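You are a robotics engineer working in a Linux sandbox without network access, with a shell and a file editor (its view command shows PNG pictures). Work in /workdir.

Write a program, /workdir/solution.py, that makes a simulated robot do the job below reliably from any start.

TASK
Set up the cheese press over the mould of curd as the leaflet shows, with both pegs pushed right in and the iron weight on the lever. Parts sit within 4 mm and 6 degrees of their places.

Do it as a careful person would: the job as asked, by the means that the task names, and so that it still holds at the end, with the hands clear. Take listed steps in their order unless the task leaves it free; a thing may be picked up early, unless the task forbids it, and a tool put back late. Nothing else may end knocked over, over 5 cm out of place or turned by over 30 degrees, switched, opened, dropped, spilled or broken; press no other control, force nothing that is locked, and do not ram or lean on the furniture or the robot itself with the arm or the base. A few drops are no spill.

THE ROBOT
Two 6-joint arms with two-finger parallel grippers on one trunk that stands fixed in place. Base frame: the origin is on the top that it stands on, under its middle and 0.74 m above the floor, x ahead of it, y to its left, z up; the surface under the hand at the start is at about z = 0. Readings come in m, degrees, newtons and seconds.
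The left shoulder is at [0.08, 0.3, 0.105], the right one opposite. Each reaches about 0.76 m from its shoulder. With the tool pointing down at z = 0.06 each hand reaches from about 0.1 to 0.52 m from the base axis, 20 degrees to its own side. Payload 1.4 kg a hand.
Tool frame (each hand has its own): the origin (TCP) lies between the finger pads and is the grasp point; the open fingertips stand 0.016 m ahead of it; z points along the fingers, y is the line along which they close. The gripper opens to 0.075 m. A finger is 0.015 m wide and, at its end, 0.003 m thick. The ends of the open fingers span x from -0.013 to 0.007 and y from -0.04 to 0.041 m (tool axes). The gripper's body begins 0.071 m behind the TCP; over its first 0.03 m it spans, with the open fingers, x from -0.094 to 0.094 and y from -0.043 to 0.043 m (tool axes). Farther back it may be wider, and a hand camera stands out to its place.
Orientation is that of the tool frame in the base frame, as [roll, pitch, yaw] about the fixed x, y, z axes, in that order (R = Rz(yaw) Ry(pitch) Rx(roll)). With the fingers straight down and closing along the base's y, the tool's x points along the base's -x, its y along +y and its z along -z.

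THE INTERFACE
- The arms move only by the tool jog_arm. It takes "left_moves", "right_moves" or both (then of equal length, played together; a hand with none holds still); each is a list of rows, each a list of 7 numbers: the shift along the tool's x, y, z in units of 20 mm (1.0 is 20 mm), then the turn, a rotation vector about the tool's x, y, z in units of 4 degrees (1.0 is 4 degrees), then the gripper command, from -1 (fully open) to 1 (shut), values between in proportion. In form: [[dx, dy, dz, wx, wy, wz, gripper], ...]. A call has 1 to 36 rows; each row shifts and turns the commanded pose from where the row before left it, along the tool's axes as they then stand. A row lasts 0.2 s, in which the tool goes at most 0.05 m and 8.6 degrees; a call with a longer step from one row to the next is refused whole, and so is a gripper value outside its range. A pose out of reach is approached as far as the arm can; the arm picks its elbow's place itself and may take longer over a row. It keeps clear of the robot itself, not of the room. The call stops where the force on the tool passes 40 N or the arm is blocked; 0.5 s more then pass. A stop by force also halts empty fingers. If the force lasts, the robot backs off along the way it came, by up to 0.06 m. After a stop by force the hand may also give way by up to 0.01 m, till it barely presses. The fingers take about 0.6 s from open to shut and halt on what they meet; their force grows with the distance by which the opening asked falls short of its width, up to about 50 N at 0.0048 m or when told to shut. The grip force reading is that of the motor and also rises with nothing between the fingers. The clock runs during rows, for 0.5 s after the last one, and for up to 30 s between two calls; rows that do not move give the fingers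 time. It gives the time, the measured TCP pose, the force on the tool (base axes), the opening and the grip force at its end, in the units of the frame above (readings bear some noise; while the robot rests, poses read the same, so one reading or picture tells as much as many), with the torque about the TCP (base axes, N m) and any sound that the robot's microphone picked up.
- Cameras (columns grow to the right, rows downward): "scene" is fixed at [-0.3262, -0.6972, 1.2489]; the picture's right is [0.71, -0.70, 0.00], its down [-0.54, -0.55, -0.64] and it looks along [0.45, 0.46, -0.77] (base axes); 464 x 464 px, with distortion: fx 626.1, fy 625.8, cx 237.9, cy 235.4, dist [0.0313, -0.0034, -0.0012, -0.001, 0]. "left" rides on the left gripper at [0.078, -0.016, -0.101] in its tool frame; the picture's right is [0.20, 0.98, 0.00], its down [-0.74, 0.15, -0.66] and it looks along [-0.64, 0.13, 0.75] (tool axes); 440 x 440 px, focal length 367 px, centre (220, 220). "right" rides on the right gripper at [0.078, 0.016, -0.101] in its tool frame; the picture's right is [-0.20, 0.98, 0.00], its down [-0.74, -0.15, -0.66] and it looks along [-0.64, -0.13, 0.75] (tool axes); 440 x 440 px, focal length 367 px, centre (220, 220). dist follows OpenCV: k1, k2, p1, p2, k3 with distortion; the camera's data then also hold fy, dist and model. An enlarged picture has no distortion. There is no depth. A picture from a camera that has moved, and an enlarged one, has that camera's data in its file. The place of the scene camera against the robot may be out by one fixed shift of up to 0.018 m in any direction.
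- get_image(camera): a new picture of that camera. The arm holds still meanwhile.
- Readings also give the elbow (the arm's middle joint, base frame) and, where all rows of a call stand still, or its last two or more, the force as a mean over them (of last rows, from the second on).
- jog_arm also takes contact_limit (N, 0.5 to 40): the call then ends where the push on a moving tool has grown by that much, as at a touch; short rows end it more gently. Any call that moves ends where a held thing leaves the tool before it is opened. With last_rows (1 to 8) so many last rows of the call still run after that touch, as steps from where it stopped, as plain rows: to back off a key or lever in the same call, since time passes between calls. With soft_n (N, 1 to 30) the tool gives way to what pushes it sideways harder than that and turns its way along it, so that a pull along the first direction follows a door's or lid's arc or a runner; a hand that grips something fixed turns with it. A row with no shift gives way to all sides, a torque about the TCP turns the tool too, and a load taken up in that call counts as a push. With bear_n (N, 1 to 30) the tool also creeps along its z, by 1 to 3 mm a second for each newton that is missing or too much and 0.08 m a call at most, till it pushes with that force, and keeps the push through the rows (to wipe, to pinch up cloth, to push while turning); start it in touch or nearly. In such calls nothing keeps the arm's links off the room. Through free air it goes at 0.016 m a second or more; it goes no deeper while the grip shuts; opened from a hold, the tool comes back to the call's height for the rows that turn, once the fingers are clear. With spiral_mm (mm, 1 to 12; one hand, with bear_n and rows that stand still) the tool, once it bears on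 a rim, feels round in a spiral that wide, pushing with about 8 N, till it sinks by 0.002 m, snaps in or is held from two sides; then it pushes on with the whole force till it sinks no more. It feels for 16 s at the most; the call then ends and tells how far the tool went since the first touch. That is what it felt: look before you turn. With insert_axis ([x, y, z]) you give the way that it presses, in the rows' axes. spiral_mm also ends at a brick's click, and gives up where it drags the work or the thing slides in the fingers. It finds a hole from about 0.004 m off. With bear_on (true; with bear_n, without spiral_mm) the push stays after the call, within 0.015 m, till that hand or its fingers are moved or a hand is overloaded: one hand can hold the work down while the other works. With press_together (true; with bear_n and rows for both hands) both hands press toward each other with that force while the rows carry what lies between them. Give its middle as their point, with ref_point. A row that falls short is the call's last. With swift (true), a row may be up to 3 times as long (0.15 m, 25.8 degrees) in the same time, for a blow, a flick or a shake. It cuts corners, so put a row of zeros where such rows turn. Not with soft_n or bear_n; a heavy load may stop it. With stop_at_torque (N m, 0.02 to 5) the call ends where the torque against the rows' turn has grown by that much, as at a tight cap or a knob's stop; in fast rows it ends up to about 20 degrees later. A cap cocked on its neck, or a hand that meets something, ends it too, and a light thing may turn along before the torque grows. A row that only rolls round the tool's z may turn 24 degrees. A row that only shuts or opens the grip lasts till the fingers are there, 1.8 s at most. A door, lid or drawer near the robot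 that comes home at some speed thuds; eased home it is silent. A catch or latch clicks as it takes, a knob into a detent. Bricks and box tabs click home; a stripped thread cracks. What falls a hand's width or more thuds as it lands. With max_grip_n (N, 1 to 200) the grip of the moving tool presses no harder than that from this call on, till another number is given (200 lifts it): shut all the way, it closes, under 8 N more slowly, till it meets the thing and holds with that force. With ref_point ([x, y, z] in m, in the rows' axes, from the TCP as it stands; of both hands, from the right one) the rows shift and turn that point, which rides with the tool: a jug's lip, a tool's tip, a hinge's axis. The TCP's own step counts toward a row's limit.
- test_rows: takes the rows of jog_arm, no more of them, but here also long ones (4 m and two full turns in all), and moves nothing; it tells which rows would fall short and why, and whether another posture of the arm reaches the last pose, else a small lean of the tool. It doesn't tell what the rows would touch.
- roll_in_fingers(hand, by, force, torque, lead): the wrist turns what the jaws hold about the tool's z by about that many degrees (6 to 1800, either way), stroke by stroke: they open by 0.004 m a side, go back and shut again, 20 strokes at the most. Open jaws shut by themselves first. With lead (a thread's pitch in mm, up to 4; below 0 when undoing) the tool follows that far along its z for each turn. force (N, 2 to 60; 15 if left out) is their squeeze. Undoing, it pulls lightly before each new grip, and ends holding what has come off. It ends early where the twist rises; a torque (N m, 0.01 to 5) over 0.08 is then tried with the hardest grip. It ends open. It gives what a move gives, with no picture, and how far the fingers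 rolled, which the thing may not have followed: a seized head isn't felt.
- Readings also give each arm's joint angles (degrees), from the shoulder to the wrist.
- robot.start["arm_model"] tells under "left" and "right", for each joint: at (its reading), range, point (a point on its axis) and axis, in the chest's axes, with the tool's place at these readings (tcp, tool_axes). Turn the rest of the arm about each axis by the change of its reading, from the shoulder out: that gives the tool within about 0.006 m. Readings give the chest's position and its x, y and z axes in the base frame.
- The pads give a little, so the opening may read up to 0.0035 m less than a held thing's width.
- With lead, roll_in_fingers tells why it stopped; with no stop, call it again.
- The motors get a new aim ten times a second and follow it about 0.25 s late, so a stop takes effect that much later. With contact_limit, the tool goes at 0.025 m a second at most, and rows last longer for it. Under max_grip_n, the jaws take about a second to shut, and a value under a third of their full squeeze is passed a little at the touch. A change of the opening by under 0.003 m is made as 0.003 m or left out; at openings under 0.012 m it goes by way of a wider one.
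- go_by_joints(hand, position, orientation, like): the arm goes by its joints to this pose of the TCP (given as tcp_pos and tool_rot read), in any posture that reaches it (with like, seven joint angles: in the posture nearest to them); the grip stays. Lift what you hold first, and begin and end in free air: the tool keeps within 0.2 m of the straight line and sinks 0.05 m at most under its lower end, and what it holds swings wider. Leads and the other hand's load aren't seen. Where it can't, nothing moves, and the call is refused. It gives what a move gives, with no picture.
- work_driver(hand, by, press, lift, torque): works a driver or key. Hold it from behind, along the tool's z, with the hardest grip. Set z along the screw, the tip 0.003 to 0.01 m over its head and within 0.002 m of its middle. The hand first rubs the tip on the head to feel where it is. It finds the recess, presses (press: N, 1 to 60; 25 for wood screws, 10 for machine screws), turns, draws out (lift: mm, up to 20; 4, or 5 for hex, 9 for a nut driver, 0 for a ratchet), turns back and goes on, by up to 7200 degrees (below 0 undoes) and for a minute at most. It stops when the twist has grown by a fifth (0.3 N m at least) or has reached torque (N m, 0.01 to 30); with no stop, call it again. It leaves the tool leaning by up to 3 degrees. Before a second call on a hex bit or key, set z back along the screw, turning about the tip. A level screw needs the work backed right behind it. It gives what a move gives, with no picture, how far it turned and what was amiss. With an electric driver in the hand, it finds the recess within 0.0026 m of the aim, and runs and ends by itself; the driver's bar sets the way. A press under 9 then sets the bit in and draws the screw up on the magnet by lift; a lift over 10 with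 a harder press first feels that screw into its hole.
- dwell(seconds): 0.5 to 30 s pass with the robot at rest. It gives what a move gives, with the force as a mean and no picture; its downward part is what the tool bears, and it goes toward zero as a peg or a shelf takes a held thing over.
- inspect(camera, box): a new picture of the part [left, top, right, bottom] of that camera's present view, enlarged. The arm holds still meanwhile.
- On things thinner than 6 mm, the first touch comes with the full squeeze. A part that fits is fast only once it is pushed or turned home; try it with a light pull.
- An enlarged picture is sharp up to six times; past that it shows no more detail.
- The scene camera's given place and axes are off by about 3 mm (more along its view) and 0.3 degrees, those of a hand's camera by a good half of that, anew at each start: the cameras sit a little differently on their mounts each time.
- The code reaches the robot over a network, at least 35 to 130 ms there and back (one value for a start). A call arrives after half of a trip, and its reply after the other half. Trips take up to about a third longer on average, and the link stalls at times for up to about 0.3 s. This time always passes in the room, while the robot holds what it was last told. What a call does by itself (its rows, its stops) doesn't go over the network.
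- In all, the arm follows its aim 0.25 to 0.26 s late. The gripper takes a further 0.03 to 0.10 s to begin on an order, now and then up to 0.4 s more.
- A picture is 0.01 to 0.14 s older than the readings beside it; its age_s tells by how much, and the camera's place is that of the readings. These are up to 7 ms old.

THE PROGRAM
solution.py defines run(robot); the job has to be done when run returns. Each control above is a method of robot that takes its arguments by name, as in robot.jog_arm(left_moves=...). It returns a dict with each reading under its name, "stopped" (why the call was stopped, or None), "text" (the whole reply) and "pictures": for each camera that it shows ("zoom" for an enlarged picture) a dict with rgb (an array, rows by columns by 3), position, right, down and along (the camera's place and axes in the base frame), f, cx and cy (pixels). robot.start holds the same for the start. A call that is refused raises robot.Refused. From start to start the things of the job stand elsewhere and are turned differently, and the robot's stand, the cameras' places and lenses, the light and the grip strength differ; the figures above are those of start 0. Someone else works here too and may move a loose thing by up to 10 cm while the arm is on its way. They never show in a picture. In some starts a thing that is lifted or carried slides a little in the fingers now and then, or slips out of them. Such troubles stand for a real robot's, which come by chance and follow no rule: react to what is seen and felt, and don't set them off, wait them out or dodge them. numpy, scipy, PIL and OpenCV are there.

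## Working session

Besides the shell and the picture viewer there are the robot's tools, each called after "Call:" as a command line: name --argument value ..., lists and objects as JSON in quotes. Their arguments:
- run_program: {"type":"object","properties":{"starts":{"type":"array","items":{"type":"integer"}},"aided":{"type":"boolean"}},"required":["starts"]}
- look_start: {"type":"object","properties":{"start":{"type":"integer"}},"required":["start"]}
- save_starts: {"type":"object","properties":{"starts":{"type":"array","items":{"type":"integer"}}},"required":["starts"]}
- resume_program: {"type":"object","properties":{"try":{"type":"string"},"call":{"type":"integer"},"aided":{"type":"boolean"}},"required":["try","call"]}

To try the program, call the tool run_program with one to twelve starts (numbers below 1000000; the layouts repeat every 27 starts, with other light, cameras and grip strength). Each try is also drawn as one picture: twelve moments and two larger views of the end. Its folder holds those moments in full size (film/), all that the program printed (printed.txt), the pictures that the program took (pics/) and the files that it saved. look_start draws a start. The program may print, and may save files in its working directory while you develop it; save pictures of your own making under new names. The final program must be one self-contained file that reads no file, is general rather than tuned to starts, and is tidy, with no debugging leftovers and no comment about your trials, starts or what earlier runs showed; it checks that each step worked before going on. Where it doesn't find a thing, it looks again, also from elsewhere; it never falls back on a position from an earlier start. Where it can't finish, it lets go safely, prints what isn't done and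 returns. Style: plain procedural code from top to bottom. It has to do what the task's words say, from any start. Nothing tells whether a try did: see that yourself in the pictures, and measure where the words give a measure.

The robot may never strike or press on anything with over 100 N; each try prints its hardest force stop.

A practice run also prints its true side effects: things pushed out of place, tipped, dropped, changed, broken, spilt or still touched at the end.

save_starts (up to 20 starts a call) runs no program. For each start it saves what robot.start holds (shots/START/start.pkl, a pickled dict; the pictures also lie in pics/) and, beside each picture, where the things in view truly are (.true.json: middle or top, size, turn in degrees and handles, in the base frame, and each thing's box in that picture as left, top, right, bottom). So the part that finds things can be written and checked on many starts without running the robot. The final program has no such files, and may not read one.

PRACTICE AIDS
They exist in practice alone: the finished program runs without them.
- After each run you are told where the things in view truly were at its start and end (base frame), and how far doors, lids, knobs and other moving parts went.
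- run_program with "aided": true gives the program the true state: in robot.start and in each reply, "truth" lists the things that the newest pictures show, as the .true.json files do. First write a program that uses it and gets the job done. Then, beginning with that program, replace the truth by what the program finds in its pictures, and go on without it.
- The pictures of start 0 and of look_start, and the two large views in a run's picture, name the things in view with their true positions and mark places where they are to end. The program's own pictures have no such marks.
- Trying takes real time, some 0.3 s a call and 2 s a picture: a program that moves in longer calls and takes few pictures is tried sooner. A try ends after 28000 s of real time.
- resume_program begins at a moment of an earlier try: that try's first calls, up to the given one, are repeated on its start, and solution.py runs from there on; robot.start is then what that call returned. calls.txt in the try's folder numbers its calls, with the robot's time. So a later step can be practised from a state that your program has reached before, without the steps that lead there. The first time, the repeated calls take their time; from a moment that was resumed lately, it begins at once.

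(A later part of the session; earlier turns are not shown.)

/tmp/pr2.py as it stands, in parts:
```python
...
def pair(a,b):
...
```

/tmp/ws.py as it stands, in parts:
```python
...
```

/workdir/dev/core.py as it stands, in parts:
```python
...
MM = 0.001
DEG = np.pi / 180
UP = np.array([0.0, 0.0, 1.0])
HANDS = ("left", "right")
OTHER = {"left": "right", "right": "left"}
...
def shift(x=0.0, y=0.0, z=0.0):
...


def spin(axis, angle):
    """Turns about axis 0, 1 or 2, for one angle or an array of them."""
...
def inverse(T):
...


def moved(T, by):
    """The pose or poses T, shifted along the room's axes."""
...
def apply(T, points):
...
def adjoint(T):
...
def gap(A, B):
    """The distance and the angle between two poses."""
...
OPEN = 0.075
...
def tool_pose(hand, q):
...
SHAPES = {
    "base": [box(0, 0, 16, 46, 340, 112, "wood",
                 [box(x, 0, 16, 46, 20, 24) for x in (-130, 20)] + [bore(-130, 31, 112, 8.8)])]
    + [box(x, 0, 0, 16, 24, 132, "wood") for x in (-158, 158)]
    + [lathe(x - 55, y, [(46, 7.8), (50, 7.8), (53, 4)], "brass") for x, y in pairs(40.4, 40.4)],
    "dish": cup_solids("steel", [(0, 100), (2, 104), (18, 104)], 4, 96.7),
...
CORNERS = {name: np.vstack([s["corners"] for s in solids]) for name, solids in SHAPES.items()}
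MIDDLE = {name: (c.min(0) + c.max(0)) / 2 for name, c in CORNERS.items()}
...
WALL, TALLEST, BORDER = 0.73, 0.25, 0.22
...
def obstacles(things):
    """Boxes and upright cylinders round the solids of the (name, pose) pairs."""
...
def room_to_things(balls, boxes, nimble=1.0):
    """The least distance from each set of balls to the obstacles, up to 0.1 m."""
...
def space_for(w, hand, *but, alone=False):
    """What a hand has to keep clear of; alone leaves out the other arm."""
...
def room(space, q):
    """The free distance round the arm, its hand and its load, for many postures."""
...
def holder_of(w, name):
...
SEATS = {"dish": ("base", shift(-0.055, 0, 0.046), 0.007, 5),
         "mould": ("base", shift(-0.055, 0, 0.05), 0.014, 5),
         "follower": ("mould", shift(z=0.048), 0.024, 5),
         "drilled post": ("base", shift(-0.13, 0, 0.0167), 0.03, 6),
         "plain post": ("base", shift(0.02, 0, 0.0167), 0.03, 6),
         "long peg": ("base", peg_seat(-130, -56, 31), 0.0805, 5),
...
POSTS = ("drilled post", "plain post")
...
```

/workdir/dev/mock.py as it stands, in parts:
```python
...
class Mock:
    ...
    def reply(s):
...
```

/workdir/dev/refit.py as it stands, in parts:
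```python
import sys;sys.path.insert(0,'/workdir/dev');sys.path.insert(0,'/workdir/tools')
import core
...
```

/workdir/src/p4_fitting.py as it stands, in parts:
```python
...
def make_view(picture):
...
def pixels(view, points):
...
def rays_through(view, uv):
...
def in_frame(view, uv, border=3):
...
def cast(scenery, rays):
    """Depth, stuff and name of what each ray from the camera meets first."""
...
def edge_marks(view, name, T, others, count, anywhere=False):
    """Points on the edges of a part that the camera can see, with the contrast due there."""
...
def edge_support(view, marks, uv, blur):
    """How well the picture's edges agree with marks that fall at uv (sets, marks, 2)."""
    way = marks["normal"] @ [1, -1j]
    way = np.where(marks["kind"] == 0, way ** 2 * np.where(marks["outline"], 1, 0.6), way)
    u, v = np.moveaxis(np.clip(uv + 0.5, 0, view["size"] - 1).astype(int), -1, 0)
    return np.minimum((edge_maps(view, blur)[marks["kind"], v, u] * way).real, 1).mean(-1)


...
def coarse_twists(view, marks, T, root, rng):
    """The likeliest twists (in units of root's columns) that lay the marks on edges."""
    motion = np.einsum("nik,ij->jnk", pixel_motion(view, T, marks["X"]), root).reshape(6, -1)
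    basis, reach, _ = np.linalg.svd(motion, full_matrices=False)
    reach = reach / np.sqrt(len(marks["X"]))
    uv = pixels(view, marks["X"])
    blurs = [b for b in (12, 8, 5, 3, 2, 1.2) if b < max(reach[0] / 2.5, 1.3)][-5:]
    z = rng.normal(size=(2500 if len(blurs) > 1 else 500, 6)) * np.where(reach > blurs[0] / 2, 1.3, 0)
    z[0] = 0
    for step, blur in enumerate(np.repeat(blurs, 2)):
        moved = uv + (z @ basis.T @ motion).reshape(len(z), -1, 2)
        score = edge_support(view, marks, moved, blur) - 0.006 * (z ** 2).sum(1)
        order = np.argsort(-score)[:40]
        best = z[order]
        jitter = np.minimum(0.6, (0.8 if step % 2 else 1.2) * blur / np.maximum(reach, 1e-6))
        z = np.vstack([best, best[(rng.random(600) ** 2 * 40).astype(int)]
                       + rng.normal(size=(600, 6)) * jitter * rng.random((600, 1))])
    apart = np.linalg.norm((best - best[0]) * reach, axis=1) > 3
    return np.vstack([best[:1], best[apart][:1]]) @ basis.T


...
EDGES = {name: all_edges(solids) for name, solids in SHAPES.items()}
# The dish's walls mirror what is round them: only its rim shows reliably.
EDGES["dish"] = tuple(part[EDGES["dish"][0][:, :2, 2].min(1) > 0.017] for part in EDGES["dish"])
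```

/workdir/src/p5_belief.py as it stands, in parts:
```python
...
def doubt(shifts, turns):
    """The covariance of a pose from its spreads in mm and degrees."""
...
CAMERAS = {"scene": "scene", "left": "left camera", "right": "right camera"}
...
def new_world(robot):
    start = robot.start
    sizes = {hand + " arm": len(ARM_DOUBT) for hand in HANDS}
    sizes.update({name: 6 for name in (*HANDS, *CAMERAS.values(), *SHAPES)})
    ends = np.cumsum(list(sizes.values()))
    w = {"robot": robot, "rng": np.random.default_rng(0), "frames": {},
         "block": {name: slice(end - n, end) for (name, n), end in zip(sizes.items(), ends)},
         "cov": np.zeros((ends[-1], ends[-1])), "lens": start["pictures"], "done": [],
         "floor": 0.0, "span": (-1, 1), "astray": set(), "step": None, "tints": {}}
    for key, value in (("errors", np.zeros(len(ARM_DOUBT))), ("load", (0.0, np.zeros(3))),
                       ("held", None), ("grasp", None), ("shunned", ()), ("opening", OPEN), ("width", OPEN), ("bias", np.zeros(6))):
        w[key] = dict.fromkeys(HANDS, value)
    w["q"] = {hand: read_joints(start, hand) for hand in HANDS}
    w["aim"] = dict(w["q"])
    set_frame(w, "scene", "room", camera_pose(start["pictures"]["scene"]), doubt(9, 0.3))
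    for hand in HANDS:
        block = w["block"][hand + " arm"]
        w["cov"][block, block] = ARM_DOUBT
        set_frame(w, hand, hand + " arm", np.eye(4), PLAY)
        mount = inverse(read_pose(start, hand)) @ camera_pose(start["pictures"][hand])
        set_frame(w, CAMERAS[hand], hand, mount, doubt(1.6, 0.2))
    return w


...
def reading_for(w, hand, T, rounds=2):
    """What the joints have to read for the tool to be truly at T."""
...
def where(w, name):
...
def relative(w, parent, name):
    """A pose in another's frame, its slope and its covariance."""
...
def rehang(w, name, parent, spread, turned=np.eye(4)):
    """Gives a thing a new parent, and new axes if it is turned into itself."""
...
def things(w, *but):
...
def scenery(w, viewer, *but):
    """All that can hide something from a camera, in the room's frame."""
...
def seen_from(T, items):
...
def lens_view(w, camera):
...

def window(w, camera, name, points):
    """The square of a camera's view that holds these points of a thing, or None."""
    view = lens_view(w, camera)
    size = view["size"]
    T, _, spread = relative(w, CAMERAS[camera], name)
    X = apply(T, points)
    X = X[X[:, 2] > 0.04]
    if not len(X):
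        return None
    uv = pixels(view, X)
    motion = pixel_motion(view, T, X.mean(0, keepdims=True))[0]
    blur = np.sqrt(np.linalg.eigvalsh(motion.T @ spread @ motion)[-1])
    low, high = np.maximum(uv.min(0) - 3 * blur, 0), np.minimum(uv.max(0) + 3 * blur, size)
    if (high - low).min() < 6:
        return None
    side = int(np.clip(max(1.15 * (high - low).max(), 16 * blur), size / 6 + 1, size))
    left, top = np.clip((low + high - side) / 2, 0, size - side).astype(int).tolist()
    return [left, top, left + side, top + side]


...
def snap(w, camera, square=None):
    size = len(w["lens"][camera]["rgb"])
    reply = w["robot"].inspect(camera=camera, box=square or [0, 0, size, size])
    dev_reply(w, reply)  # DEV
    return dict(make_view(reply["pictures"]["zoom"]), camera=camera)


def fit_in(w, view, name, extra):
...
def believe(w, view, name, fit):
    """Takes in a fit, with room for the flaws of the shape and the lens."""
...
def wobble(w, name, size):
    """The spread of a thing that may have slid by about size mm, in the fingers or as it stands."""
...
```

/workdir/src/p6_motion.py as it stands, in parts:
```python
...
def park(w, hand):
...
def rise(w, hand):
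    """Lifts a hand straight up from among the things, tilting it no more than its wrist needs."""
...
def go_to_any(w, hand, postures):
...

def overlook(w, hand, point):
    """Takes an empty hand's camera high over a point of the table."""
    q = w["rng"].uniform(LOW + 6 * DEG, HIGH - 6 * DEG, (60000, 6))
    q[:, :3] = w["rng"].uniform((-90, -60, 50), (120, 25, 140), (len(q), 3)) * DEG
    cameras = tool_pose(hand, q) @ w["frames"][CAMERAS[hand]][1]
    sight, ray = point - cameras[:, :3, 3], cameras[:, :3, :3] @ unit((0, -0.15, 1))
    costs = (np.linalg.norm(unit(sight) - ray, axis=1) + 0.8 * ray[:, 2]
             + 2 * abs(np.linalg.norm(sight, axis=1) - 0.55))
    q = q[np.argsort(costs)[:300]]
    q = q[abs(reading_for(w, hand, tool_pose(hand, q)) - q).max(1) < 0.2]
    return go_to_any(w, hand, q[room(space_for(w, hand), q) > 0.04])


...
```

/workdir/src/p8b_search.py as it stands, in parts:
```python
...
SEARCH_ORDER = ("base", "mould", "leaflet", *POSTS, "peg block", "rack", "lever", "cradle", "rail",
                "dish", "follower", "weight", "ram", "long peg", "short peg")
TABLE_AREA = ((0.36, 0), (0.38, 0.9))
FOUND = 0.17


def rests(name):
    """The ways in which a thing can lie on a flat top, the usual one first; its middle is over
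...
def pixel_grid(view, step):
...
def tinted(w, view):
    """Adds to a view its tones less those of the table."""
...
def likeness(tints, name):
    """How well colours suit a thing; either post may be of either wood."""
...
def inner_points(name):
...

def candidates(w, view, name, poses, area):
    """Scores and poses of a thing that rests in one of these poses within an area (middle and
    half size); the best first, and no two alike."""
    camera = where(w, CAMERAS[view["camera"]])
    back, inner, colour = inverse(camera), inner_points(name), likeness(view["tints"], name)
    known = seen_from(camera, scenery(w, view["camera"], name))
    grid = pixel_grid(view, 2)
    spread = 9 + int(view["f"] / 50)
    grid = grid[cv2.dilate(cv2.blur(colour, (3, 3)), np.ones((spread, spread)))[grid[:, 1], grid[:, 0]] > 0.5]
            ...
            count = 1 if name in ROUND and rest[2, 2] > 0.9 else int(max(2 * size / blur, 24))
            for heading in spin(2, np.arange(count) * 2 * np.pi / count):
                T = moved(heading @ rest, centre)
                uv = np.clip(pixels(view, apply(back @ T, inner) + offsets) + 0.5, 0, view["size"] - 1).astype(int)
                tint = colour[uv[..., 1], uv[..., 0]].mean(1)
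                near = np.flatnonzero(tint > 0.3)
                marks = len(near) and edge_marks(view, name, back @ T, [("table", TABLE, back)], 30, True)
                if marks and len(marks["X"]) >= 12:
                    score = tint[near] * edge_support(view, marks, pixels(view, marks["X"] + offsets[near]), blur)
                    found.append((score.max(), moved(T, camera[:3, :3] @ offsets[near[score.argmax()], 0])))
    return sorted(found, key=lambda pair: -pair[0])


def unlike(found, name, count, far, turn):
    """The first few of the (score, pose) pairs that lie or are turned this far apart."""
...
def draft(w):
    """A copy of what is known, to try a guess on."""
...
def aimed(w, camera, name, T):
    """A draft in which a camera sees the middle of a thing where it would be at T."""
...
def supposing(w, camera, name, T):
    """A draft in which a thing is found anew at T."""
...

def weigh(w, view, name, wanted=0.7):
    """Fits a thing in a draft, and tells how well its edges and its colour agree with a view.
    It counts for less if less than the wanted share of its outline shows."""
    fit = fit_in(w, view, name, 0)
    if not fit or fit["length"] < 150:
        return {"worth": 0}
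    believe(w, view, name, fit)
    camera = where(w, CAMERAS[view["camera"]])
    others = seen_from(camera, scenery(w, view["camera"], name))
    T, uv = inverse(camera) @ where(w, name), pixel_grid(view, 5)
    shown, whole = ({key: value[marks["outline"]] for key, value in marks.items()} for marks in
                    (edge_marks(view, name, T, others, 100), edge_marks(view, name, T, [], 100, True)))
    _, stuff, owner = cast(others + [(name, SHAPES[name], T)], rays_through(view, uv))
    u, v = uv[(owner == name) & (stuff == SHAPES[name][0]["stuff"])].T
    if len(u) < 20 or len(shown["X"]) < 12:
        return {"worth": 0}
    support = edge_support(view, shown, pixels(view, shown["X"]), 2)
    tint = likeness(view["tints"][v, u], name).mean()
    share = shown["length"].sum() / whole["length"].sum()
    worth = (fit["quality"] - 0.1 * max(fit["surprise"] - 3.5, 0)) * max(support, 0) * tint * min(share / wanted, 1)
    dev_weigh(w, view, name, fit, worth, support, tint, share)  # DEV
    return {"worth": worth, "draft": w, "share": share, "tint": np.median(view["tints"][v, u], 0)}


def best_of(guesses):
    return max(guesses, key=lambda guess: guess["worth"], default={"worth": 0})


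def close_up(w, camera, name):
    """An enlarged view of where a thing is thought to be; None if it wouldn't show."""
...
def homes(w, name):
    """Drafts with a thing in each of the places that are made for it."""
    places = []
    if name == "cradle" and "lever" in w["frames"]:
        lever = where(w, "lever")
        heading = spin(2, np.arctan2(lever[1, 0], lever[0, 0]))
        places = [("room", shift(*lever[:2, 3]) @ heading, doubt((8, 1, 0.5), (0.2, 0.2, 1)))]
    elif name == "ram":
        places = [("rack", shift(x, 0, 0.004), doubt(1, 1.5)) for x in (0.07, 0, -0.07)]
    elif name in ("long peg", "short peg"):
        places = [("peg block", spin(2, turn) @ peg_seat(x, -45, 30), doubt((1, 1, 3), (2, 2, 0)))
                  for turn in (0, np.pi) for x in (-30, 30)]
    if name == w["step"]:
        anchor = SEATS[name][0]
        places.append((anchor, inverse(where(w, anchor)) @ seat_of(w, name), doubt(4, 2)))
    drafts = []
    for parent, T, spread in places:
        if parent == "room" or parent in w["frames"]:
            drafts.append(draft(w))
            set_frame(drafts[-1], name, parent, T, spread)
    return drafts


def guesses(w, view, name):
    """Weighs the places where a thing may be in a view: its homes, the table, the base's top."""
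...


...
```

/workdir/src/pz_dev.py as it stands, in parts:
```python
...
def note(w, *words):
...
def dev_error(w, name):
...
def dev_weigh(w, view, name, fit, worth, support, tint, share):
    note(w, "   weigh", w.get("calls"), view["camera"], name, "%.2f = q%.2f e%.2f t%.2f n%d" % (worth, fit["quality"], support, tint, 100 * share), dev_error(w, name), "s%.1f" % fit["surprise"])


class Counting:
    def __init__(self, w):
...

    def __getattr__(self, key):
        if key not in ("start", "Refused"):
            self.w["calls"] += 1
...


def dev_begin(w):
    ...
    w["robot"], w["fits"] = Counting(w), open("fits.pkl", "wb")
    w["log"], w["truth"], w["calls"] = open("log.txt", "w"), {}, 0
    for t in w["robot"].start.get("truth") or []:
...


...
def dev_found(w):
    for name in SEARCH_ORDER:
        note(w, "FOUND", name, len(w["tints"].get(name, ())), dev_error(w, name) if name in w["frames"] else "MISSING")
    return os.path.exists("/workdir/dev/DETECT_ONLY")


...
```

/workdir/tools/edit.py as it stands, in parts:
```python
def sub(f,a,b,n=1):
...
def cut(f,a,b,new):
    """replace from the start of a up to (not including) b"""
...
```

```bash
cd /workdir; cp -r src bak/src_1600; cat > /tmp/e1.py <<'E'
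import sys; sys.path.insert(0,'/workdir/tools')
from edit import sub,cut
f='p8b_search.py'
sub(f,'''FOUND = 0.17
''','''CELLS = np.mgrid[0.03:0.72:0.04, -0.88:0.9:0.04, 0.02:0.03].reshape(3, -1).T
FOUND, DOUBTED, SURE = 0.3, 0.2, 0.3
# The turn that leaves a thing's outline much the same.
RIVALS = {"base": np.pi, "lever": np.pi, "drilled post": np.pi / 2, "plain post": np.pi / 2}
''')
sub(f,'''                    score = tint[near] * edge_support(view, marks, pixels(view, marks["X"] + offsets[near]), blur)
''','''                    support = edge_support(view, marks, pixels(view, marks["X"] + offsets[near]), blur)
                    score = tint[near] * np.average(support, 1, rarity(marks, marks) ** 0.5)
''')
sub(f,'''def candidates(''','''def rarity(marks, whole):
    """Weights that make each direction of an outline count alike, its ends as much as its sides."""
    ways, all_ways = (m["normal"] * np.where(m["outline"], m["outward"], 1)[:, None] for m in (marks, whole))
    return marks["length"] / (np.exp(6 * (ways @ all_ways.T - 1)) @ whole["length"] + 0.03 * whole["length"].sum())


def candidates(''')
cut(f,'def weigh(','def best_of(','''def clashes(w, name):
    """Whether a thing would lie inside another."""
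    balls = np.c_[apply(where(w, name), inner_points(name)), np.zeros(16)]
    return (room_to_things(balls[:, None], obstacles(things(w, name, "leaflet"))) < 0.002).mean() > 0.3


def weigh(w, view, name):
    """Fits a thing in a draft. Tells how well its edges and its colour agree with a view, and
    what share of its outline shows."""
    dev_record(w, view, name)  # DEV
    fit, parent = fit_in(w, view, name, 0), w["frames"][name][0]
    if not fit or fit["length"] < 150:
        return NOTHING
    believe(w, view, name, fit)
    camera = where(w, CAMERAS[view["camera"]])
    others = seen_from(camera, scenery(w, view["camera"], name))
    T, uv = inverse(camera) @ where(w, name), pixel_grid(view, 5)
    holder = [item for item in others if item[0] in ("table", parent)]
    shown, whole = ({key: value[marks["outline"]] for key, value in marks.items()} for marks in
                    (edge_marks(view, name, T, others, 150), edge_marks(view, name, T, holder, 150, True)))
    _, stuff, owner = cast(others + [(name, SHAPES[name], T)], rays_through(view, uv))
    u, v = uv[(owner == name) & (stuff == SHAPES[name][0]["stuff"])].T
    if len(u) < 20 or min(len(shown["X"]), len(whole["X"])) < 12 or (parent == "room" and clashes(w, name)):
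        return NOTHING
    weights = rarity(shown, whole)
    support = np.average(edge_support(view, shown, pixels(view, shown["X"]), 2), None, weights)
    tint = min(likeness(view["tints"][v, u], name).mean() / 0.55, 1)
    share = min(weights.sum() / rarity(whole, whole).sum(), 1)
    match = (fit["quality"] - 0.1 * max(fit["surprise"] - 3.5, 0)) * max(support, 0) * tint
    dev_weigh(w, view, name, fit, match, support, tint, share)  # DEV
    return {"match": match, "share": share, "worth": match * min(share / 0.75, 1), "draft": w,
            "tint": np.median(view["tints"][v, u], 0)}


''')
sub(f,'''default={"worth": 0})''','''default=NOTHING)''')
sub(f,'''FOUND, DOUBTED''','''NOTHING = {"match": 0, "share": 0, "worth": 0}
FOUND, DOUBTED''')
sub(f,'''    elif name == "ram":
        places''','''    elif name == "lever" and "cradle" in w["frames"]:
        places = [("room", where(w, "cradle") @ spin(2, turn), doubt((8, 1, 1), (0.5, 0.3, 1))) for turn in (0, np.pi)]
    elif name == "ram":
        places''')
cut(f,'def guesses(',None,'''def guesses(w, view, name, thorough):
    """Weighs the places where a thing may be in a view: its homes and the table; in a thorough
    search also lying over, and on the base's top."""
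    camera, poses = view["camera"], rests(name)
    for trial in homes(w, name):
        close = close_up(trial, camera, name)
        yield [weigh(trial, close, name)] if close else []
    searches = [(poses[:1], TABLE_AREA), (poses[1:], TABLE_AREA)]
    if name in SEATS and "base" in w["frames"]:
        searches.append(([moved(T, 0.046 * UP) for T in poses], (where(w, "base")[:2, 3], 0.17)))
    for poses, area in searches[:3 if thorough else name not in ("ram", "long peg", "short peg")]:
        found = [pair for pair in candidates(w, view, name, poses, area) if pair[0] > 0.16]
        for T in unlike(found, name, 3, 0.04, np.inf):
            close, middle = close_up(supposing(w, camera, name, T), camera, name), apply(T, MIDDLE[name])
            near = candidates(w, close, name, poses, (middle[:2], 0.03)) if close else []
            yield [weigh(supposing(w, camera, name, U), close, name) for U in unlike(near, name, 4, 0.01, 0.3)]


def accept(w, name, guess):
    w.update({key: guess["draft"][key] for key in ("frames", "cov", "errors")})
    w["tints"].setdefault(name, []).append(guess["tint"])


def find_in(w, camera, names, thorough=True):
    """Searches a camera's view for things; tells which were found."""
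    view, found = tinted(w, snap(w, camera)), []
    for name in names:
        best = NOTHING
        for some in guesses(w, view, name, thorough):
            best = best_of([best] + some)
            if best["worth"] > 1.5 * FOUND:
                break
        note(w, "find", camera, name, float(best["worth"]), dev_error(best["draft"], name) if best["worth"] else "")  # DEV
        if best["worth"] > FOUND:
            accept(w, name, best)
            w["faith"][name], w["lead"][name] = min(best["worth"] - DOUBTED, 0.7 * SURE), 0.02
            found.append(name)
    return found


def forget(w, name):
    for other, (parent, _) in list(w["frames"].items()):
        if parent == name:
            forget(w, other)
    for key in ("frames", "tints", "faith"):
        w[key].pop(name)


def turned_round(w, name):
    """A draft with a thing turned the other way that it may seem to stand."""
    w, middle = draft(w), shift(*MIDDLE[name])
    rehang(w, name, w["frames"][name][0], wobble(w, name, 1), middle @ spin(2, RIVALS[name]) @ inverse(middle))
    return w


def confirm(w, camera, name):
    """Checks a find from another side, and forgets one that isn't there."""
    view, T = close_up(w, camera, name), where(w, name)
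    if view is None:
        return
    middle, about = apply(T, MIDDLE[name]), adjoint(shift(*-MIDDLE[name]))[:3]
    blur = np.sqrt(np.trace(about @ relative(w, CAMERAS[camera], name)[2] @ about.T))
    drafts = [draft(w)]
    if blur > 0.012:
        found = candidates(w, view, name, [moved(T, -middle * [1, 1, 0])], (middle[:2], 2 * blur + 0.02))
        found = [(score, U) for score, U in found if gap(T, U)[1] < 12 * DEG and score > 0.16]
        drafts = [aimed(w, camera, name, U) for U in unlike(found, name, 3, 0.015, np.inf)]
    rivals = [turned_round(trial, name) for trial in drafts if name in RIVALS]
    guess, rival = (best_of([weigh(trial, view, name) for trial in some]) for some in (drafts, rivals))
    if rivals:
        w["lead"][name] += (guess["match"] - rival["match"]) * min(guess["share"], rival["share"]) ** 2
        if w["lead"][name] < 0:
            guess, w["lead"][name] = rival, -w["lead"][name]
    if guess["worth"] > FOUND if blur > 0.012 else guess["match"] > DOUBTED + 0.05:
        accept(w, name, guess)
    elif blur > 0.012:
        return
    w["faith"][name] = min(w["faith"][name] + (guess["match"] - DOUBTED) * guess["share"] ** 2, 2 * SURE)
    note(w, "confirm", camera, name, float(guess["match"]), float(guess["share"]), blur / MM, "faith", w["faith"][name], w["lead"][name])  # DEV
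    if w["faith"][name] < 0:
        forget(w, name)


def look_from_above(w, points, weights):
    """Takes a hand's camera high over the points that weigh most, and checks all that it sees."""
    near = np.exp(-((points[:, None] - points) ** 2).sum(-1) / 0.15 ** 2)
    spot = points[np.argmax(near @ weights * weights ** 0.2)]
    hand = "left" if spot[1] + w["rng"].normal(0, 0.08) > 0 else "right"
    hand = OTHER[hand] if w["held"][hand] else hand
    if not w["held"][OTHER[hand]]:
        park(w, OTHER[hand])
    w["opening"][hand] = OPEN
    overlook(w, hand, spot, points, weights)
    for name in SEARCH_ORDER:
        if name in w["frames"] and name not in w["astray"] and not holder_of(w, name):
            confirm(w, hand, name)
    weights[np.argsort(np.linalg.norm(points - spot, axis=1))[:30]] *= 0.7
    return hand


def find_all(w):
    """Looks over the table till each thing is found and has been seen from more than one side."""
    find_in(w, "scene", SEARCH_ORDER, False)
    unseen, patience = 1 - 0.5 * in_sight(w, "scene", CELLS), dict.fromkeys(SEARCH_ORDER, 1.0)
    for attempt in range(24):
        unsure = [name for name in SEARCH_ORDER if w["faith"].get(name, 1) < SURE and patience[name] > 0.1]
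        missing = [name for name in SEARCH_ORDER if name not in w["frames"]]
        note(w, "TOUR", unsure, missing)  # DEV
        if not unsure and not missing:
            break
        middle = np.mean([T[1, 3] for _, T in things(w)] + [0])
        points = np.vstack([CELLS] + [apply(where(w, name), inner_points(name) * (1.1, 1.1, 1)) for name in unsure])
        weights = np.r_[unseen * np.exp(-((CELLS[:, 1] - middle) / 0.62) ** 4) * bool(missing),
                        np.repeat([2 * patience[name] for name in unsure], 16)]
        hand = look_from_above(w, points, weights)
        seen = in_sight(w, hand, points)
        unseen *= np.where(seen, 0.15, 0.9)[:len(CELLS)]
        for name, shown in zip(unsure, seen[len(CELLS):].reshape(-1, 16)):
            patience[name] *= 0.9 - 0.4 * shown.mean()
        missing = [name for name in SEARCH_ORDER if name not in w["frames"]]
        for name in find_in(w, hand, missing, attempt > 5):
            patience[name] = 1.0
            confirm(w, "scene", name)
    sideways = np.concatenate([apply(T, CORNERS[name])[:, 1] for name, T in things(w)] + [[0]])
    w["span"] = sideways.min(), sideways.max()
    w["cov"] *= 2
    if all(post in w["frames"] for post in POSTS):
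        drilled, plain = (np.mean(w["tints"][post], 0) @ (1, 3, -3) for post in POSTS)
        note(w, "POSTS", drilled, plain)  # DEV
        if drilled > plain:
            for table in (w["frames"], w["block"]):
                table[POSTS[0]], table[POSTS[1]] = table[POSTS[1]], table[POSTS[0]]


def seek(w, name):
    """Looks for a thing that isn't where it was: from where the cameras are, then from above."""
    note(w, "SEEK", name)  # DEV
    if any(find_in(w, camera, [name]) for camera in (*HANDS, "scene")):
        return True
    for hand in HANDS:
        if not w["held"][hand]:
            rise(w, hand)
            park(w, hand)
    middle = where(w, name)[:3, 3] if name in w["frames"] else (0.36, 0, 0)
    unseen = 1 / (1 + (np.linalg.norm((CELLS - middle)[:, :2], axis=1) / 0.15) ** 3)
    w["floor"], found = TALLEST, find_in(w, "scene", [name])
    for _ in range(12):
        if not found:
            hand = look_from_above(w, CELLS, unseen)
            unseen *= np.where(in_sight(w, hand, CELLS), 0.3, 0.9)
            found = find_in(w, hand, [name])
    w["floor"] = 0.0
    return bool(found)
''')
sub(f,'''    weights[np.argsort(np.linalg.norm(points - spot, axis=1))[:30]] *= 0.7
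''','')
f='p4_fitting.py'
sub(f,'''    """How well the picture's edges agree with marks that fall at uv (sets, marks, 2)."""''','''    """How well the picture's edges agree with each of the marks, if they fall at uv."""''')
sub(f,'''* way).real, 1).mean(-1)''','''* way).real, 1)''')
sub(f,'''edge_support(view, marks, moved, blur) -''','''edge_support(view, marks, moved, blur).mean(1) -''')
sub(f,'''# The dish's walls mirror what is round them: only its rim shows reliably.
''','''# The dish's walls mirror what is round them, and the top of the follower's knob shows no rim.
EDGES["follower"] = tuple(part[EDGES["follower"][0][:, :2, 2].min(1) < 0.037] for part in EDGES["follower"])
''')
f='p5_belief.py'
sub(f,'''"step": None, "tints": {}}''','''"step": None, "tints": {}, "faith": {}, "lead": {}}''')
sub(f,'''def window(''','''def in_sight(w, camera, points):
    """Which points of the room a camera sees, or would if nothing stood right at them."""
    view, T = lens_view(w, camera), where(w, CAMERAS[camera])
    X = apply(inverse(T), points)
    seen = in_frame(view, pixels(view, X), 15) & (X[:, 2] > 0.1)
    seen[seen] = cast(seen_from(T, scenery(w, camera)), X[seen] / X[seen, 2:])[0] > X[seen, 2] - 0.06
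    return seen & (X[:, 2] < (2 if camera == "scene" else 0.8))


def window(''')
sub(f,'''    return dict(make_view(reply["pictures"]["zoom"]), camera=camera)''','''    w["snaps"] = w.get("snaps", 0) + 1  # DEV
    return dict(make_view(reply["pictures"]["zoom"]), camera=camera)''')
f='p6_motion.py'
sub(f,'''def overlook(w, hand, point):
    """Takes an empty hand's camera high over a point of the table."""''','''def overlook(w, hand, spot, points, weights):
    """Takes an empty hand's camera high over a spot, to where it sees most of the points."""''')
sub(f,'''sight, ray = point - cameras''','''sight, ray = spot - cameras''')
sub(f,'''    return go_to_any(w, hand, q[room(space_for(w, hand), q) > 0.04])''','''    q = q[room(space_for(w, hand), q) > 0.04][:40]
    gains = [in_sight(dict(w, q={**w["q"], hand: reading_for(w, hand, T)}), hand, points) @ weights
             for T in tool_pose(hand, q)]
    return go_to_any(w, hand, q[np.argsort(gains * np.linspace(-1, -0.85, len(q)))])''')
f='pz_dev.py'
sub(f,'''class Counting:''','''def dev_record(w, view, name):
    if "weighs" in w:
        T, _, spread = relative(w, CAMERAS[view["camera"]], name)
        small = {k: w[k] for k in ("frames", "q", "width", "errors", "load", "held", "block", "truth")}
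        pickle.dump({"call": w["robot"].w["calls"], "name": name, "camera": view["camera"], "f": view["f"], "centre": view["centre"],
                     "table": (view["tones"] - view["tints"])[0, 0], "w": small, "spread": spread}, w["weighs"])
        w["weighs"].flush()


class Counting:''')
sub(f,'''w["log"], w["truth"], w["calls"] =''','''w["weighs"] = open("weighs.pkl", "wb")
    w["log"], w["truth"], w["calls"] =''')
sub(f,'''w.get("calls"), view["camera"], name, "%.2f = q''','''getattr(w["robot"], "w", {}).get("calls"), view["camera"], name, "%.2f = q''')
sub(f,'''len(w["tints"].get(name, ())), dev_error''','''"%.2f" % w["faith"].get(name, 0), dev_error''')
sub(f,'''        if key not in ("start", "Refused"):''','''        if key not in ("start", "Refused", "w"):''')
sub('p5_belief.py','''    w["snaps"] = w.get("snaps", 0) + 1  # DEV
''','')
E
python3 /tmp/e1.py; python3 tools/build.py dev; cat /tmp/s7.py; cat dev/mock.py | head -60
```

```text
import sys;sys.path.insert(0,'/workdir/dev')
from offline import *
core.dev_fit=lambda *a:None
for path in SURVEYS[int(sys.argv[1])::2]:
    r,w,P=opened(path);w['log']=open('/tmp/find%s.txt'%path[-13:-11],'w');t=time.time();o=[]
    for k in range(len(r.out)):
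        cam=r.at(w,k)
        pass
        for n in SEARCH_ORDER:
            if n in w['frames'] and k: confirm(w,cam,n)
        f=find_in(w,cam,[n for n in SEARCH_ORDER if n not in w['frames']]);o.append(len(f))
    print(path[-19:-11],o,'%.0fs'%(time.time()-t),r.n,'missing',[n for n in SEARCH_ORDER if n not in w['frames']],[(n,dev_error(w,n)) for n in SEARCH_ORDER if n in w['frames'] and 'WRONG' in dev_error(w,n)],flush=True)
"""Kinematic stand-in for the robot: checks logic and planning without the simulator."""
import sys,os;sys.path.insert(0,'/workdir/dev')
import core
from layouts import *
W={}
class Mock:
    class Refused(Exception): pass
    def __init__(s,k):
        s.start=pickle.load(open(f'/workdir/shots/{k}/start.pkl','rb'));s.k=k
        s.cmd={h:read_pose(s.start,h) for h in HANDS};s.t=0;s.n=0;s.q={}
    def reply(s):
        w=W['w'];r={'stopped':None,'clock':s.t,'text':''}
        for h in HANDS:
            q=joints_for(h,s.cmd[h]);assert not np.isnan(q).any()
            q0=q
            for _ in range(3): q=q0+load_torques(w,h,links(h,q))/STIFFNESS
            q=s.q[h]=np.clip(s.q.get(h,q),q-FRICTION,q+FRICTION);T=tool_pose(h,q)
            r[h+'_tcp_pos']=T[:3,3];r[h+'_tool_rot']=Rotation.from_matrix(T[:3,:3]).as_euler('xyz',degrees=True)
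            r[h+'_joint angles']=np.insert(q/DEG,2,0);r[h+'_grip_force']=0.;r[h+'_ft_force']=[0,0,0]
            r[h+'_grip_width']=GRASPS[w['held'][h]]['width'][w['grasp'][h]['row']]-.001 if w['held'][h] else w['opening'][h]
        return r
    def jog_arm(s,**k):
        for h in HANDS:
            rows=k.get(h+'_moves',[]);assert len(rows)<=36
            for r in rows:
                t=np.array(r[:6])*np.repeat([.02,4*DEG],3)
                assert np.linalg.norm(t[:3])<=.05 and np.linalg.norm(t[3:])<=8.6*DEG and -1<=r[6]<=1,r
                s.cmd[h]=s.cmd[h]@from_twist(t)
            s.t+=.2*len(rows)
        s.t+=.6
        return s.reply()
    def test_rows(s,**k): return {}
    def inspect(s,camera,box):
        p=dict(s.start['pictures'][camera]);z=len(p['rgb'])/(box[2]-box[0]);s.n+=1
        p.update(f=p['f']*z,cx=(p['cx']-box[0])*z,cy=(p['cy']-box[1])*z)
        return {'pictures':{'zoom':p}}
def fake_view(p): return {'f':p['f'],'size':len(p['rgb']),'centre':np.array([p['cx'],p['cy']])}
def fake_fit(view,name,T,spread,others,rng):
    m=edge_marks(view,name,T,others,100)
    if len(m['X'])<12: return None
    rows=np.einsum('nik,nk->ni',pixel_motion(view,T,m['X']),m['normal'])
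    k=0.8/np.hypot(.35,.00015*view['f']/m['X'][:,2])/np.sqrt(max(len(rows)/25,1))
    return {'pose':T,'surprise':0,'extent':np.sqrt(m['X'].var(0)[:2].sum()),'middle':apply(inverse(T),m['X'].mean(0)),'swell':m['outward']*np.hypot(.3,.0002*view['f']/m['X'][:,2])*k,'quality':.9,'length':m['length'].sum(),'rows':rows*k[:,None],'values':np.zeros(len(rows))}
def begin(w):
    W['w']=w;w['log'],w['truth'],w['calls']=open('/tmp/mock%d.txt'%w['robot'].k,'w'),{},0
    for n,T in layout(w['robot'].k%27).items():
        A=adjoint(pose(T[:3,:3].T));set_frame(w,n,'room',T,A@doubt((3,3,.7),(.2,.2,2))@A.T)
core.is_home=lambda w,n:not holder_of(w,n) and gap(where(w,n),seat_of(w,n))[0]<.012;core.make_view=fake_view;core.fit_part=fake_fit;core.dev_fit=lambda *a:0;core.dev_begin=begin;core.dev_end=core.dev_survey=lambda w:0;core.seek=lambda w,n:note(w,'SEEK',n) or True
if __name__=='__main__':
    for k in map(int,sys.argv[1:]):
        r=Mock(k);t=time.time();core.run(r);print(k,'sim %.0f s, %d pictures, %d calls, cpu %.0f s'%(r.t,r.n,0,time.time()-t),flush=True)
```

```bash
cd /workdir; export OMP_NUM_THREADS=1 OPENBLAS_NUM_THREADS=1; sed -i 's/if n not in w\[.frames.\]\]);o.append/if n not in w["frames"]],k>3);o.append/' /tmp/s7.py; time (python3 /tmp/s7.py 0 & python3 /tmp/s7.py 1; wait); python3 /tmp/ws.py /tmp/find??.txt
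```

```text
_start24 [12, 0, 0, 0, 1] 30s 65 missing ['cradle', 'follower', 'ram'] []
_start11 [8, 1, 0, 2, 3] 48s 77 missing ['cradle', 'short peg'] []
_start30 [13, 0, 0, 1, 0] 30s 61 missing ['follower', 'ram'] []
_start31 [5, 2, 0, 2, 1] 71s 99 missing ['plain post', 'peg block', 'dish', 'follower', 'ram', 'long peg', 'short peg'] []
_start33 [9, 1, 0, 2, 1] 46s 84 missing ['cradle', 'follower', 'ram'] [('base', 'WRONG 9mm 179d')]
_start41 [7, 0, 0, 0, 1] 65s 86 missing ['peg block', 'cradle', 'rail', 'follower', 'weight', 'ram', 'long peg', 'short peg'] []
base      T .20 .39 .51 .52 .53 .59 .65 .70 .70 .74 .74 .76 .81 .85 med 0.70(0.76 0.92 1.00 56) | F 
drilled p T .20 .51 .55 .57 .59 .61 .61 .64 .67 .68 med 0.61(0.61 1.00 1.00 51) | F 
plain pos T .42 .52 .52 .54 .59 .66 med 0.54(0.62 0.88 1.00 73) | F 0.17(0.29 0.59 1.00 60) 0.13(0.37 0.36 1.00 100)
peg block T -.00 .12 .23 .23 .24 .30 .38 .39 .40 .42 .44 .46 .52 med 0.38(0.53 0.72 1.00 42) | F 0.17(0.50 0.73 0.47 27) 0.02(0.20 0.32 0.39 69)
rack      T .30 .36 .39 .44 .46 .49 .51 .52 .53 .54 .55 .59 .71 med 0.51(0.67 0.76 1.00 60) | F 
dish      T .25 .33 .68 .72 .75 .77 .78 .82 .86 .89 med 0.77(0.77 1.00 1.00 40) | F 0.09(0.15 0.61 1.00 40) 0.04(0.13 0.31 1.00 66)
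follower  T .06 .08 .10 .10 .10 .15 .16 .19 .20 .20 .23 .30 med 0.16(0.31 0.58 1.00 100) | F 0.02(0.10 0.16 1.00 76) 0.01(0.08 0.17 1.00 100)
weight    T .00 .00 .01 .01 .02 .03 .07 .13 .14 .25 .33 .34 .43 .43 .47 .49 .53 .61 .67 med 0.25(0.44 0.57 1.00 100) | F 0.06(0.17 0.36 1.00 100) 0.02(0.13 0.28 0.63 100)
ram       T .13 .13 .14 .17 .17 .18 .21 .26 .28 .29 .34 med 0.18(0.32 0.57 1.00 100) | F 0.02(0.26 0.21 0.29 44)
mould     T .04 .53 .55 .56 .57 .58 .62 .66 .67 .68 .68 .69 .69 .70 .70 .71 .77 .78 med 0.68(0.72 0.94 1.00 86) | F 0.02(0.10 0.21 1.00 100)
lever     T .00 .04 .17 .18 .22 .26 .26 .28 .29 .30 .32 .36 .42 .43 .46 .50 .52 .56 med 0.30(0.65 0.49 1.00 37) | F 0.05(0.30 0.29 0.55 42) 0.04(0.12 0.31 0.97 87)
cradle    T .15 .18 .26 .29 .32 .34 .35 .38 .41 .53 med 0.34(0.51 0.68 1.00 69) | F 0.03(0.11 0.26 1.00 67) 0.03(0.10 0.33 0.82 75)
leaflet   T .33 .35 .37 .40 .41 .44 .45 .57 .58 .59 .63 .69 .69 .81 .90 .92 .95 .95 .96 med 0.59(0.73 0.81 1.00 51) | F 0.32(0.39 0.84 1.00 24) 0.05(0.19 0.26 1.00 67)
rail      T .29 .29 .40 .58 .59 .65 .73 .73 .80 med 0.59(0.71 0.84 1.00 73) | F 0.11(0.32 0.34 0.96 98) 0.09(0.37 0.37 0.70 51)
long peg  T .47 .48 .53 .57 .61 .70 .75 med 0.57(0.60 0.95 1.00 40) | F 0.08(0.21 0.38 1.00 100) 0.05(0.15 0.33 1.00 100)
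short peg T .12 .51 .57 .68 med 0.57(0.60 0.94 1.00 100) | F 0.01(0.13 0.31 0.18 100)
real	3m0.453s
user	5m10.077s
sys	0m3.045s
```

Call:
run_program --starts '[7,21,11,33,41,31]' --aided true

```text
start 7: the program ran to its end; ended at 359 s after 343 calls; force stops 0; side effects: none; picture: runs/021_start7/film.png
truly, at the start (base frame, m): cheese press base middle [0.244, -0.109, 0.027], turned -6.0 degrees; whey dish middle [0.201, 0.087, 0.009], turned -159.0 degrees; cheese mould middle [0.332, 0.196, 0.036], turned -97.0 degrees; round follower middle [0.262, 0.328, 0.019], turned -98.0 degrees; drilled post middle [0.173, -0.124, 0.061], turned 43.0 degrees; plain post middle [0.555, -0.17, 0.119], turned 38.0 degrees; guide rail middle [0.289, -0.506, 0.008], turned 21.0 degrees; square ram middle [0.458, -0.45, 0.047], turned -90.0 degrees; press lever middle [0.488, -0.05, 0.038], turned -90.0 degrees; iron weight middle [0.228, 0.43, 0.017], turned -59.0 degrees; long peg middle [0.332, -0.3, 0.03], turned -90.0 degrees; short peg middle [0.311, -0.36, 0.031], turned -90.0 degrees; leaflet middle [0.634, 0.14, 0.133], turned -90.0 degrees
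truly, at the end (base frame, m): cheese press base middle [0.244, -0.109, 0.027], turned -6.0 degrees; whey dish middle [0.201, 0.087, 0.009], turned -159.0 degrees; cheese mould middle [0.332, 0.196, 0.036], turned -97.0 degrees; round follower middle [0.262, 0.328, 0.019], turned -98.0 degrees; drilled post middle [0.173, -0.124, 0.061], turned 43.0 degrees; plain post middle [0.555, -0.17, 0.119], turned 38.0 degrees; guide rail middle [0.289, -0.506, 0.008], turned 21.0 degrees; square ram middle [0.458, -0.45, 0.047], turned -90.0 degrees; press lever middle [0.488, -0.05, 0.038], turned -90.0 degrees; iron weight middle [0.228, 0.43, 0.017], turned -59.0 degrees; long peg middle [0.332, -0.3, 0.03], turned -90.0 degrees; short peg middle [0.311, -0.36, 0.031], turned -90.0 degrees; leaflet middle [0.634, 0.14, 0.133], turned -90.0 degrees

start 21: the program ran to its end; ended at 189 s after 200 calls; force stops 0; side effects: none; picture: runs/021_start21/film.png
truly, at the start (base frame, m): cheese press base middle [0.317, -0.071, 0.027], turned 87.0 degrees; whey dish middle [0.206, 0.261, 0.009], turned 171.0 degrees; cheese mould middle [0.448, 0.195, 0.036], turned -45.0 degrees; round follower middle [0.344, 0.423, 0.019], turned 156.0 degrees; drilled post middle [0.171, -0.467, 0.119], turned -13.0 degrees; plain post middle [0.125, -0.2, 0.119], turned -175.0 degrees; guide rail middle [0.314, -0.55, 0.008], turned -163.0 degrees; square ram middle [0.458, -0.45, 0.047], turned -90.0 degrees; press lever middle [0.556, -0.159, 0.026], turned 83.0 degrees; iron weight middle [0.434, 0.307, 0.017], turned 158.0 degrees; long peg middle [0.332, -0.3, 0.03], turned -90.0 degrees; short peg middle [0.311, -0.36, 0.031], turned -90.0 degrees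; leaflet middle [0.641, 0.238, 0.133], turned -94.0 degrees
truly, at the end (base frame, m): cheese press base middle [0.317, -0.071, 0.027], turned 87.0 degrees; whey dish middle [0.206, 0.261, 0.009], turned 171.0 degrees; cheese mould middle [0.448, 0.195, 0.036], turned -45.0 degrees; round follower middle [0.344, 0.423, 0.019], turned 156.0 degrees; drilled post middle [0.171, -0.467, 0.119], turned -13.0 degrees; plain post middle [0.125, -0.2, 0.119], turned -175.0 degrees; guide rail middle [0.314, -0.55, 0.008], turned -163.0 degrees; square ram middle [0.458, -0.45, 0.047], turned -90.0 degrees; press lever middle [0.556, -0.159, 0.026], turned 83.0 degrees; iron weight middle [0.434, 0.307, 0.017], turned 158.0 degrees; long peg middle [0.332, -0.3, 0.03], turned -90.0 degrees; short peg middle [0.311, -0.36, 0.031], turned -90.0 degrees

start 11: the program ran to its end; ended at 191 s after 229 calls; force stops 0; side effects: none; picture: runs/021_start11/film.png
truly, at the start (base frame, m): cheese press base middle [0.282, -0.163, 0.027], turned 123.0 degrees; whey dish middle [0.249, 0.126, 0.009], turned -6.0 degrees; cheese mould middle [0.418, 0.093, 0.036], turned 151.0 degrees; round follower middle [0.315, 0.288, 0.019], turned 64.0 degrees; drilled post middle [0.645, -0.305, 0.119], turned 21.0 degrees; plain post middle [0.562, -0.535, 0.119], turned 75.0 degrees; guide rail middle [0.282, -0.573, 0.008], turned 160.0 degrees; square ram middle [0.458, -0.55, 0.047], turned -90.0 degrees; press lever middle [0.488, -0.15, 0.038], turned -90.0 degrees; iron weight middle [0.475, 0.237, 0.017], turned 13.0 degrees; long peg middle [0.332, -0.4, 0.03], turned -90.0 degrees; short peg middle [0.311, -0.46, 0.031], turned -90.0 degrees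; leaflet middle [0.661, 0.169, 0.133], turned -86.0 degrees
truly, at the end (base frame, m): cheese press base middle [0.282, -0.163, 0.027], turned 123.0 degrees; whey dish middle [0.249, 0.126, 0.009], turned -6.0 degrees; cheese mould middle [0.418, 0.093, 0.036], turned 151.0 degrees; round follower middle [0.315, 0.288, 0.019], turned 64.0 degrees; drilled post middle [0.645, -0.305, 0.119], turned 21.0 degrees; plain post middle [0.562, -0.535, 0.119], turned 75.0 degrees; guide rail middle [0.282, -0.573, 0.008], turned 160.0 degrees; square ram middle [0.458, -0.55, 0.047], turned -90.0 degrees; press lever middle [0.488, -0.15, 0.038], turned -90.0 degrees; iron weight middle [0.475, 0.237, 0.017], turned 13.0 degrees; long peg middle [0.332, -0.4, 0.03], turned -90.0 degrees; short peg middle [0.311, -0.46, 0.031], turned -90.0 degrees

start 33: the program ran to its end; ended at 259 s after 336 calls; force stops 0; side effects: none; picture: runs/021_start33/film.png
truly, at the start (base frame, m): cheese press base middle [0.222, -0.138, 0.027], turned -97.0 degrees; whey dish middle [0.152, 0.125, 0.009], turned -165.0 degrees; cheese mould middle [0.458, 0.085, 0.036], turned -98.0 degrees; round follower middle [0.233, 0.294, 0.019], turned -154.0 degrees; drilled post middle [0.578, -0.56, 0.119], turned -113.0 degrees; plain post middle [0.559, -0.298, 0.119], turned -85.0 degrees; guide rail middle [0.233, -0.599, 0.008], turned 153.0 degrees; square ram middle [0.458, -0.55, 0.047], turned -90.0 degrees; press lever middle [0.488, -0.15, 0.038], turned -90.0 degrees; iron weight middle [0.347, 0.18, 0.017], turned -166.0 degrees; long peg middle [0.332, -0.4, 0.03], turned -90.0 degrees; short peg middle [0.311, -0.46, 0.031], turned -90.0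 degrees; leaflet middle [0.628, 0.201, 0.133], turned -91.0 degrees
truly, at the end (base frame, m): cheese press base middle [0.222, -0.138, 0.027], turned -97.0 degrees; whey dish middle [0.152, 0.125, 0.009], turned -165.0 degrees; cheese mould middle [0.458, 0.085, 0.036], turned -98.0 degrees; round follower middle [0.233, 0.294, 0.019], turned -154.0 degrees; drilled post middle [0.578, -0.56, 0.119], turned -113.0 degrees; plain post middle [0.559, -0.298, 0.119], turned -85.0 degrees; guide rail middle [0.233, -0.599, 0.008], turned 153.0 degrees; square ram middle [0.458, -0.55, 0.047], turned -90.0 degrees; press lever middle [0.488, -0.15, 0.038], turned -90.0 degrees; iron weight middle [0.347, 0.18, 0.017], turned -166.0 degrees; long peg middle [0.332, -0.4, 0.03], turned -90.0 degrees; short peg middle [0.311, -0.46, 0.031], turned -90.0 degrees; leaflet middle [0.628, 0.201, 0.133], turned -91.0 degrees

start 41: the program ran to its end; ended at 314 s after 301 calls; force stops 0; side effects: none; picture: runs/021_start41/film.png
truly, at the start (base frame, m): cheese press base middle [0.314, -0.283, 0.027], turned -92.0 degrees; whey dish middle [0.057, -0.121, 0.009], turned -12.0 degrees; cheese mould middle [0.332, 0.012, 0.036], turned 143.0 degrees; round follower middle [0.169, 0.009, 0.019], turned -2.0 degrees; drilled post middle [0.171, -0.232, 0.119], turned -134.0 degrees; plain post middle [0.554, -0.494, 0.119], turned 62.0 degrees; guide rail middle [0.245, -0.657, 0.008], turned -27.0 degrees; square ram middle [0.408, -0.65, 0.047], turned -90.0 degrees; press lever middle [0.438, -0.25, 0.038], turned -90.0 degrees; iron weight middle [0.374, 0.138, 0.017], turned -69.0 degrees; short peg middle [0.261, -0.56, 0.031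], turned -90.0 degrees; leaflet middle [0.595, -0.038, 0.133], turned -87.0 degrees
truly, at the end (base frame, m): cheese press base middle [0.314, -0.283, 0.027], turned -92.0 degrees; whey dish middle [0.057, -0.121, 0.009], turned -12.0 degrees; cheese mould middle [0.332, 0.012, 0.036], turned 143.0 degrees; round follower middle [0.169, 0.009, 0.019], turned -2.0 degrees; drilled post middle [0.171, -0.232, 0.119], turned -134.0 degrees; plain post middle [0.554, -0.494, 0.119], turned 62.0 degrees; guide rail middle [0.245, -0.657, 0.008], turned -27.0 degrees; square ram middle [0.408, -0.65, 0.047], turned -90.0 degrees; press lever middle [0.438, -0.25, 0.038], turned -90.0 degrees; iron weight middle [0.374, 0.138, 0.017], turned -69.0 degrees; leaflet middle [0.595, -0.038, 0.133], turned -87.0 degrees

start 31: the program ran to its end; ended at 379 s after 320 calls; force stops 0; side effects: none; picture: runs/021_start31/film.png
truly, at the start (base frame, m): cheese press base middle [0.326, -0.107, 0.027], turned -92.0 degrees; whey dish middle [0.16, -0.141, 0.009], turned 24.0 degrees; cheese mould middle [0.375, 0.154, 0.036], turned 77.0 degrees; round follower middle [0.269, 0.394, 0.019], turned -91.0 degrees; drilled post middle [0.547, -0.312, 0.119], turned 8.0 degrees; plain post middle [0.554, -0.44, 0.119], turned -170.0 degrees; guide rail middle [0.312, -0.552, 0.008], turned -70.0 degrees; square ram middle [0.408, -0.5, 0.047], turned -90.0 degrees; press lever middle [0.438, -0.1, 0.038], turned -90.0 degrees; iron weight middle [0.324, 0.266, 0.017], turned 120.0 degrees; long peg middle [0.282, -0.35, 0.03], turned -90.0 degrees; short peg middle [0.261, -0.41, 0.031], turned -90.0 degrees; leaflet middle [0.583, 0.212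, 0.133], turned -87.0 degrees
truly, at the end (base frame, m): cheese press base middle [0.326, -0.107, 0.027], turned -92.0 degrees; whey dish middle [0.16, -0.141, 0.009], turned 24.0 degrees; cheese mould middle [0.375, 0.154, 0.036], turned 77.0 degrees; round follower middle [0.269, 0.394, 0.019], turned -91.0 degrees; drilled post middle [0.547, -0.312, 0.119], turned 8.0 degrees; plain post middle [0.554, -0.44, 0.119], turned -170.0 degrees; guide rail middle [0.312, -0.552, 0.008], turned -70.0 degrees; square ram middle [0.408, -0.5, 0.047], turned -90.0 degrees; press lever middle [0.438, -0.1, 0.038], turned -90.0 degrees; iron weight middle [0.324, 0.266, 0.017], turned 120.0 degrees; long peg middle [0.282, -0.35, 0.03], turned -90.0 degrees; short peg middle [0.261, -0.41, 0.031], turned -90.0 degrees
```

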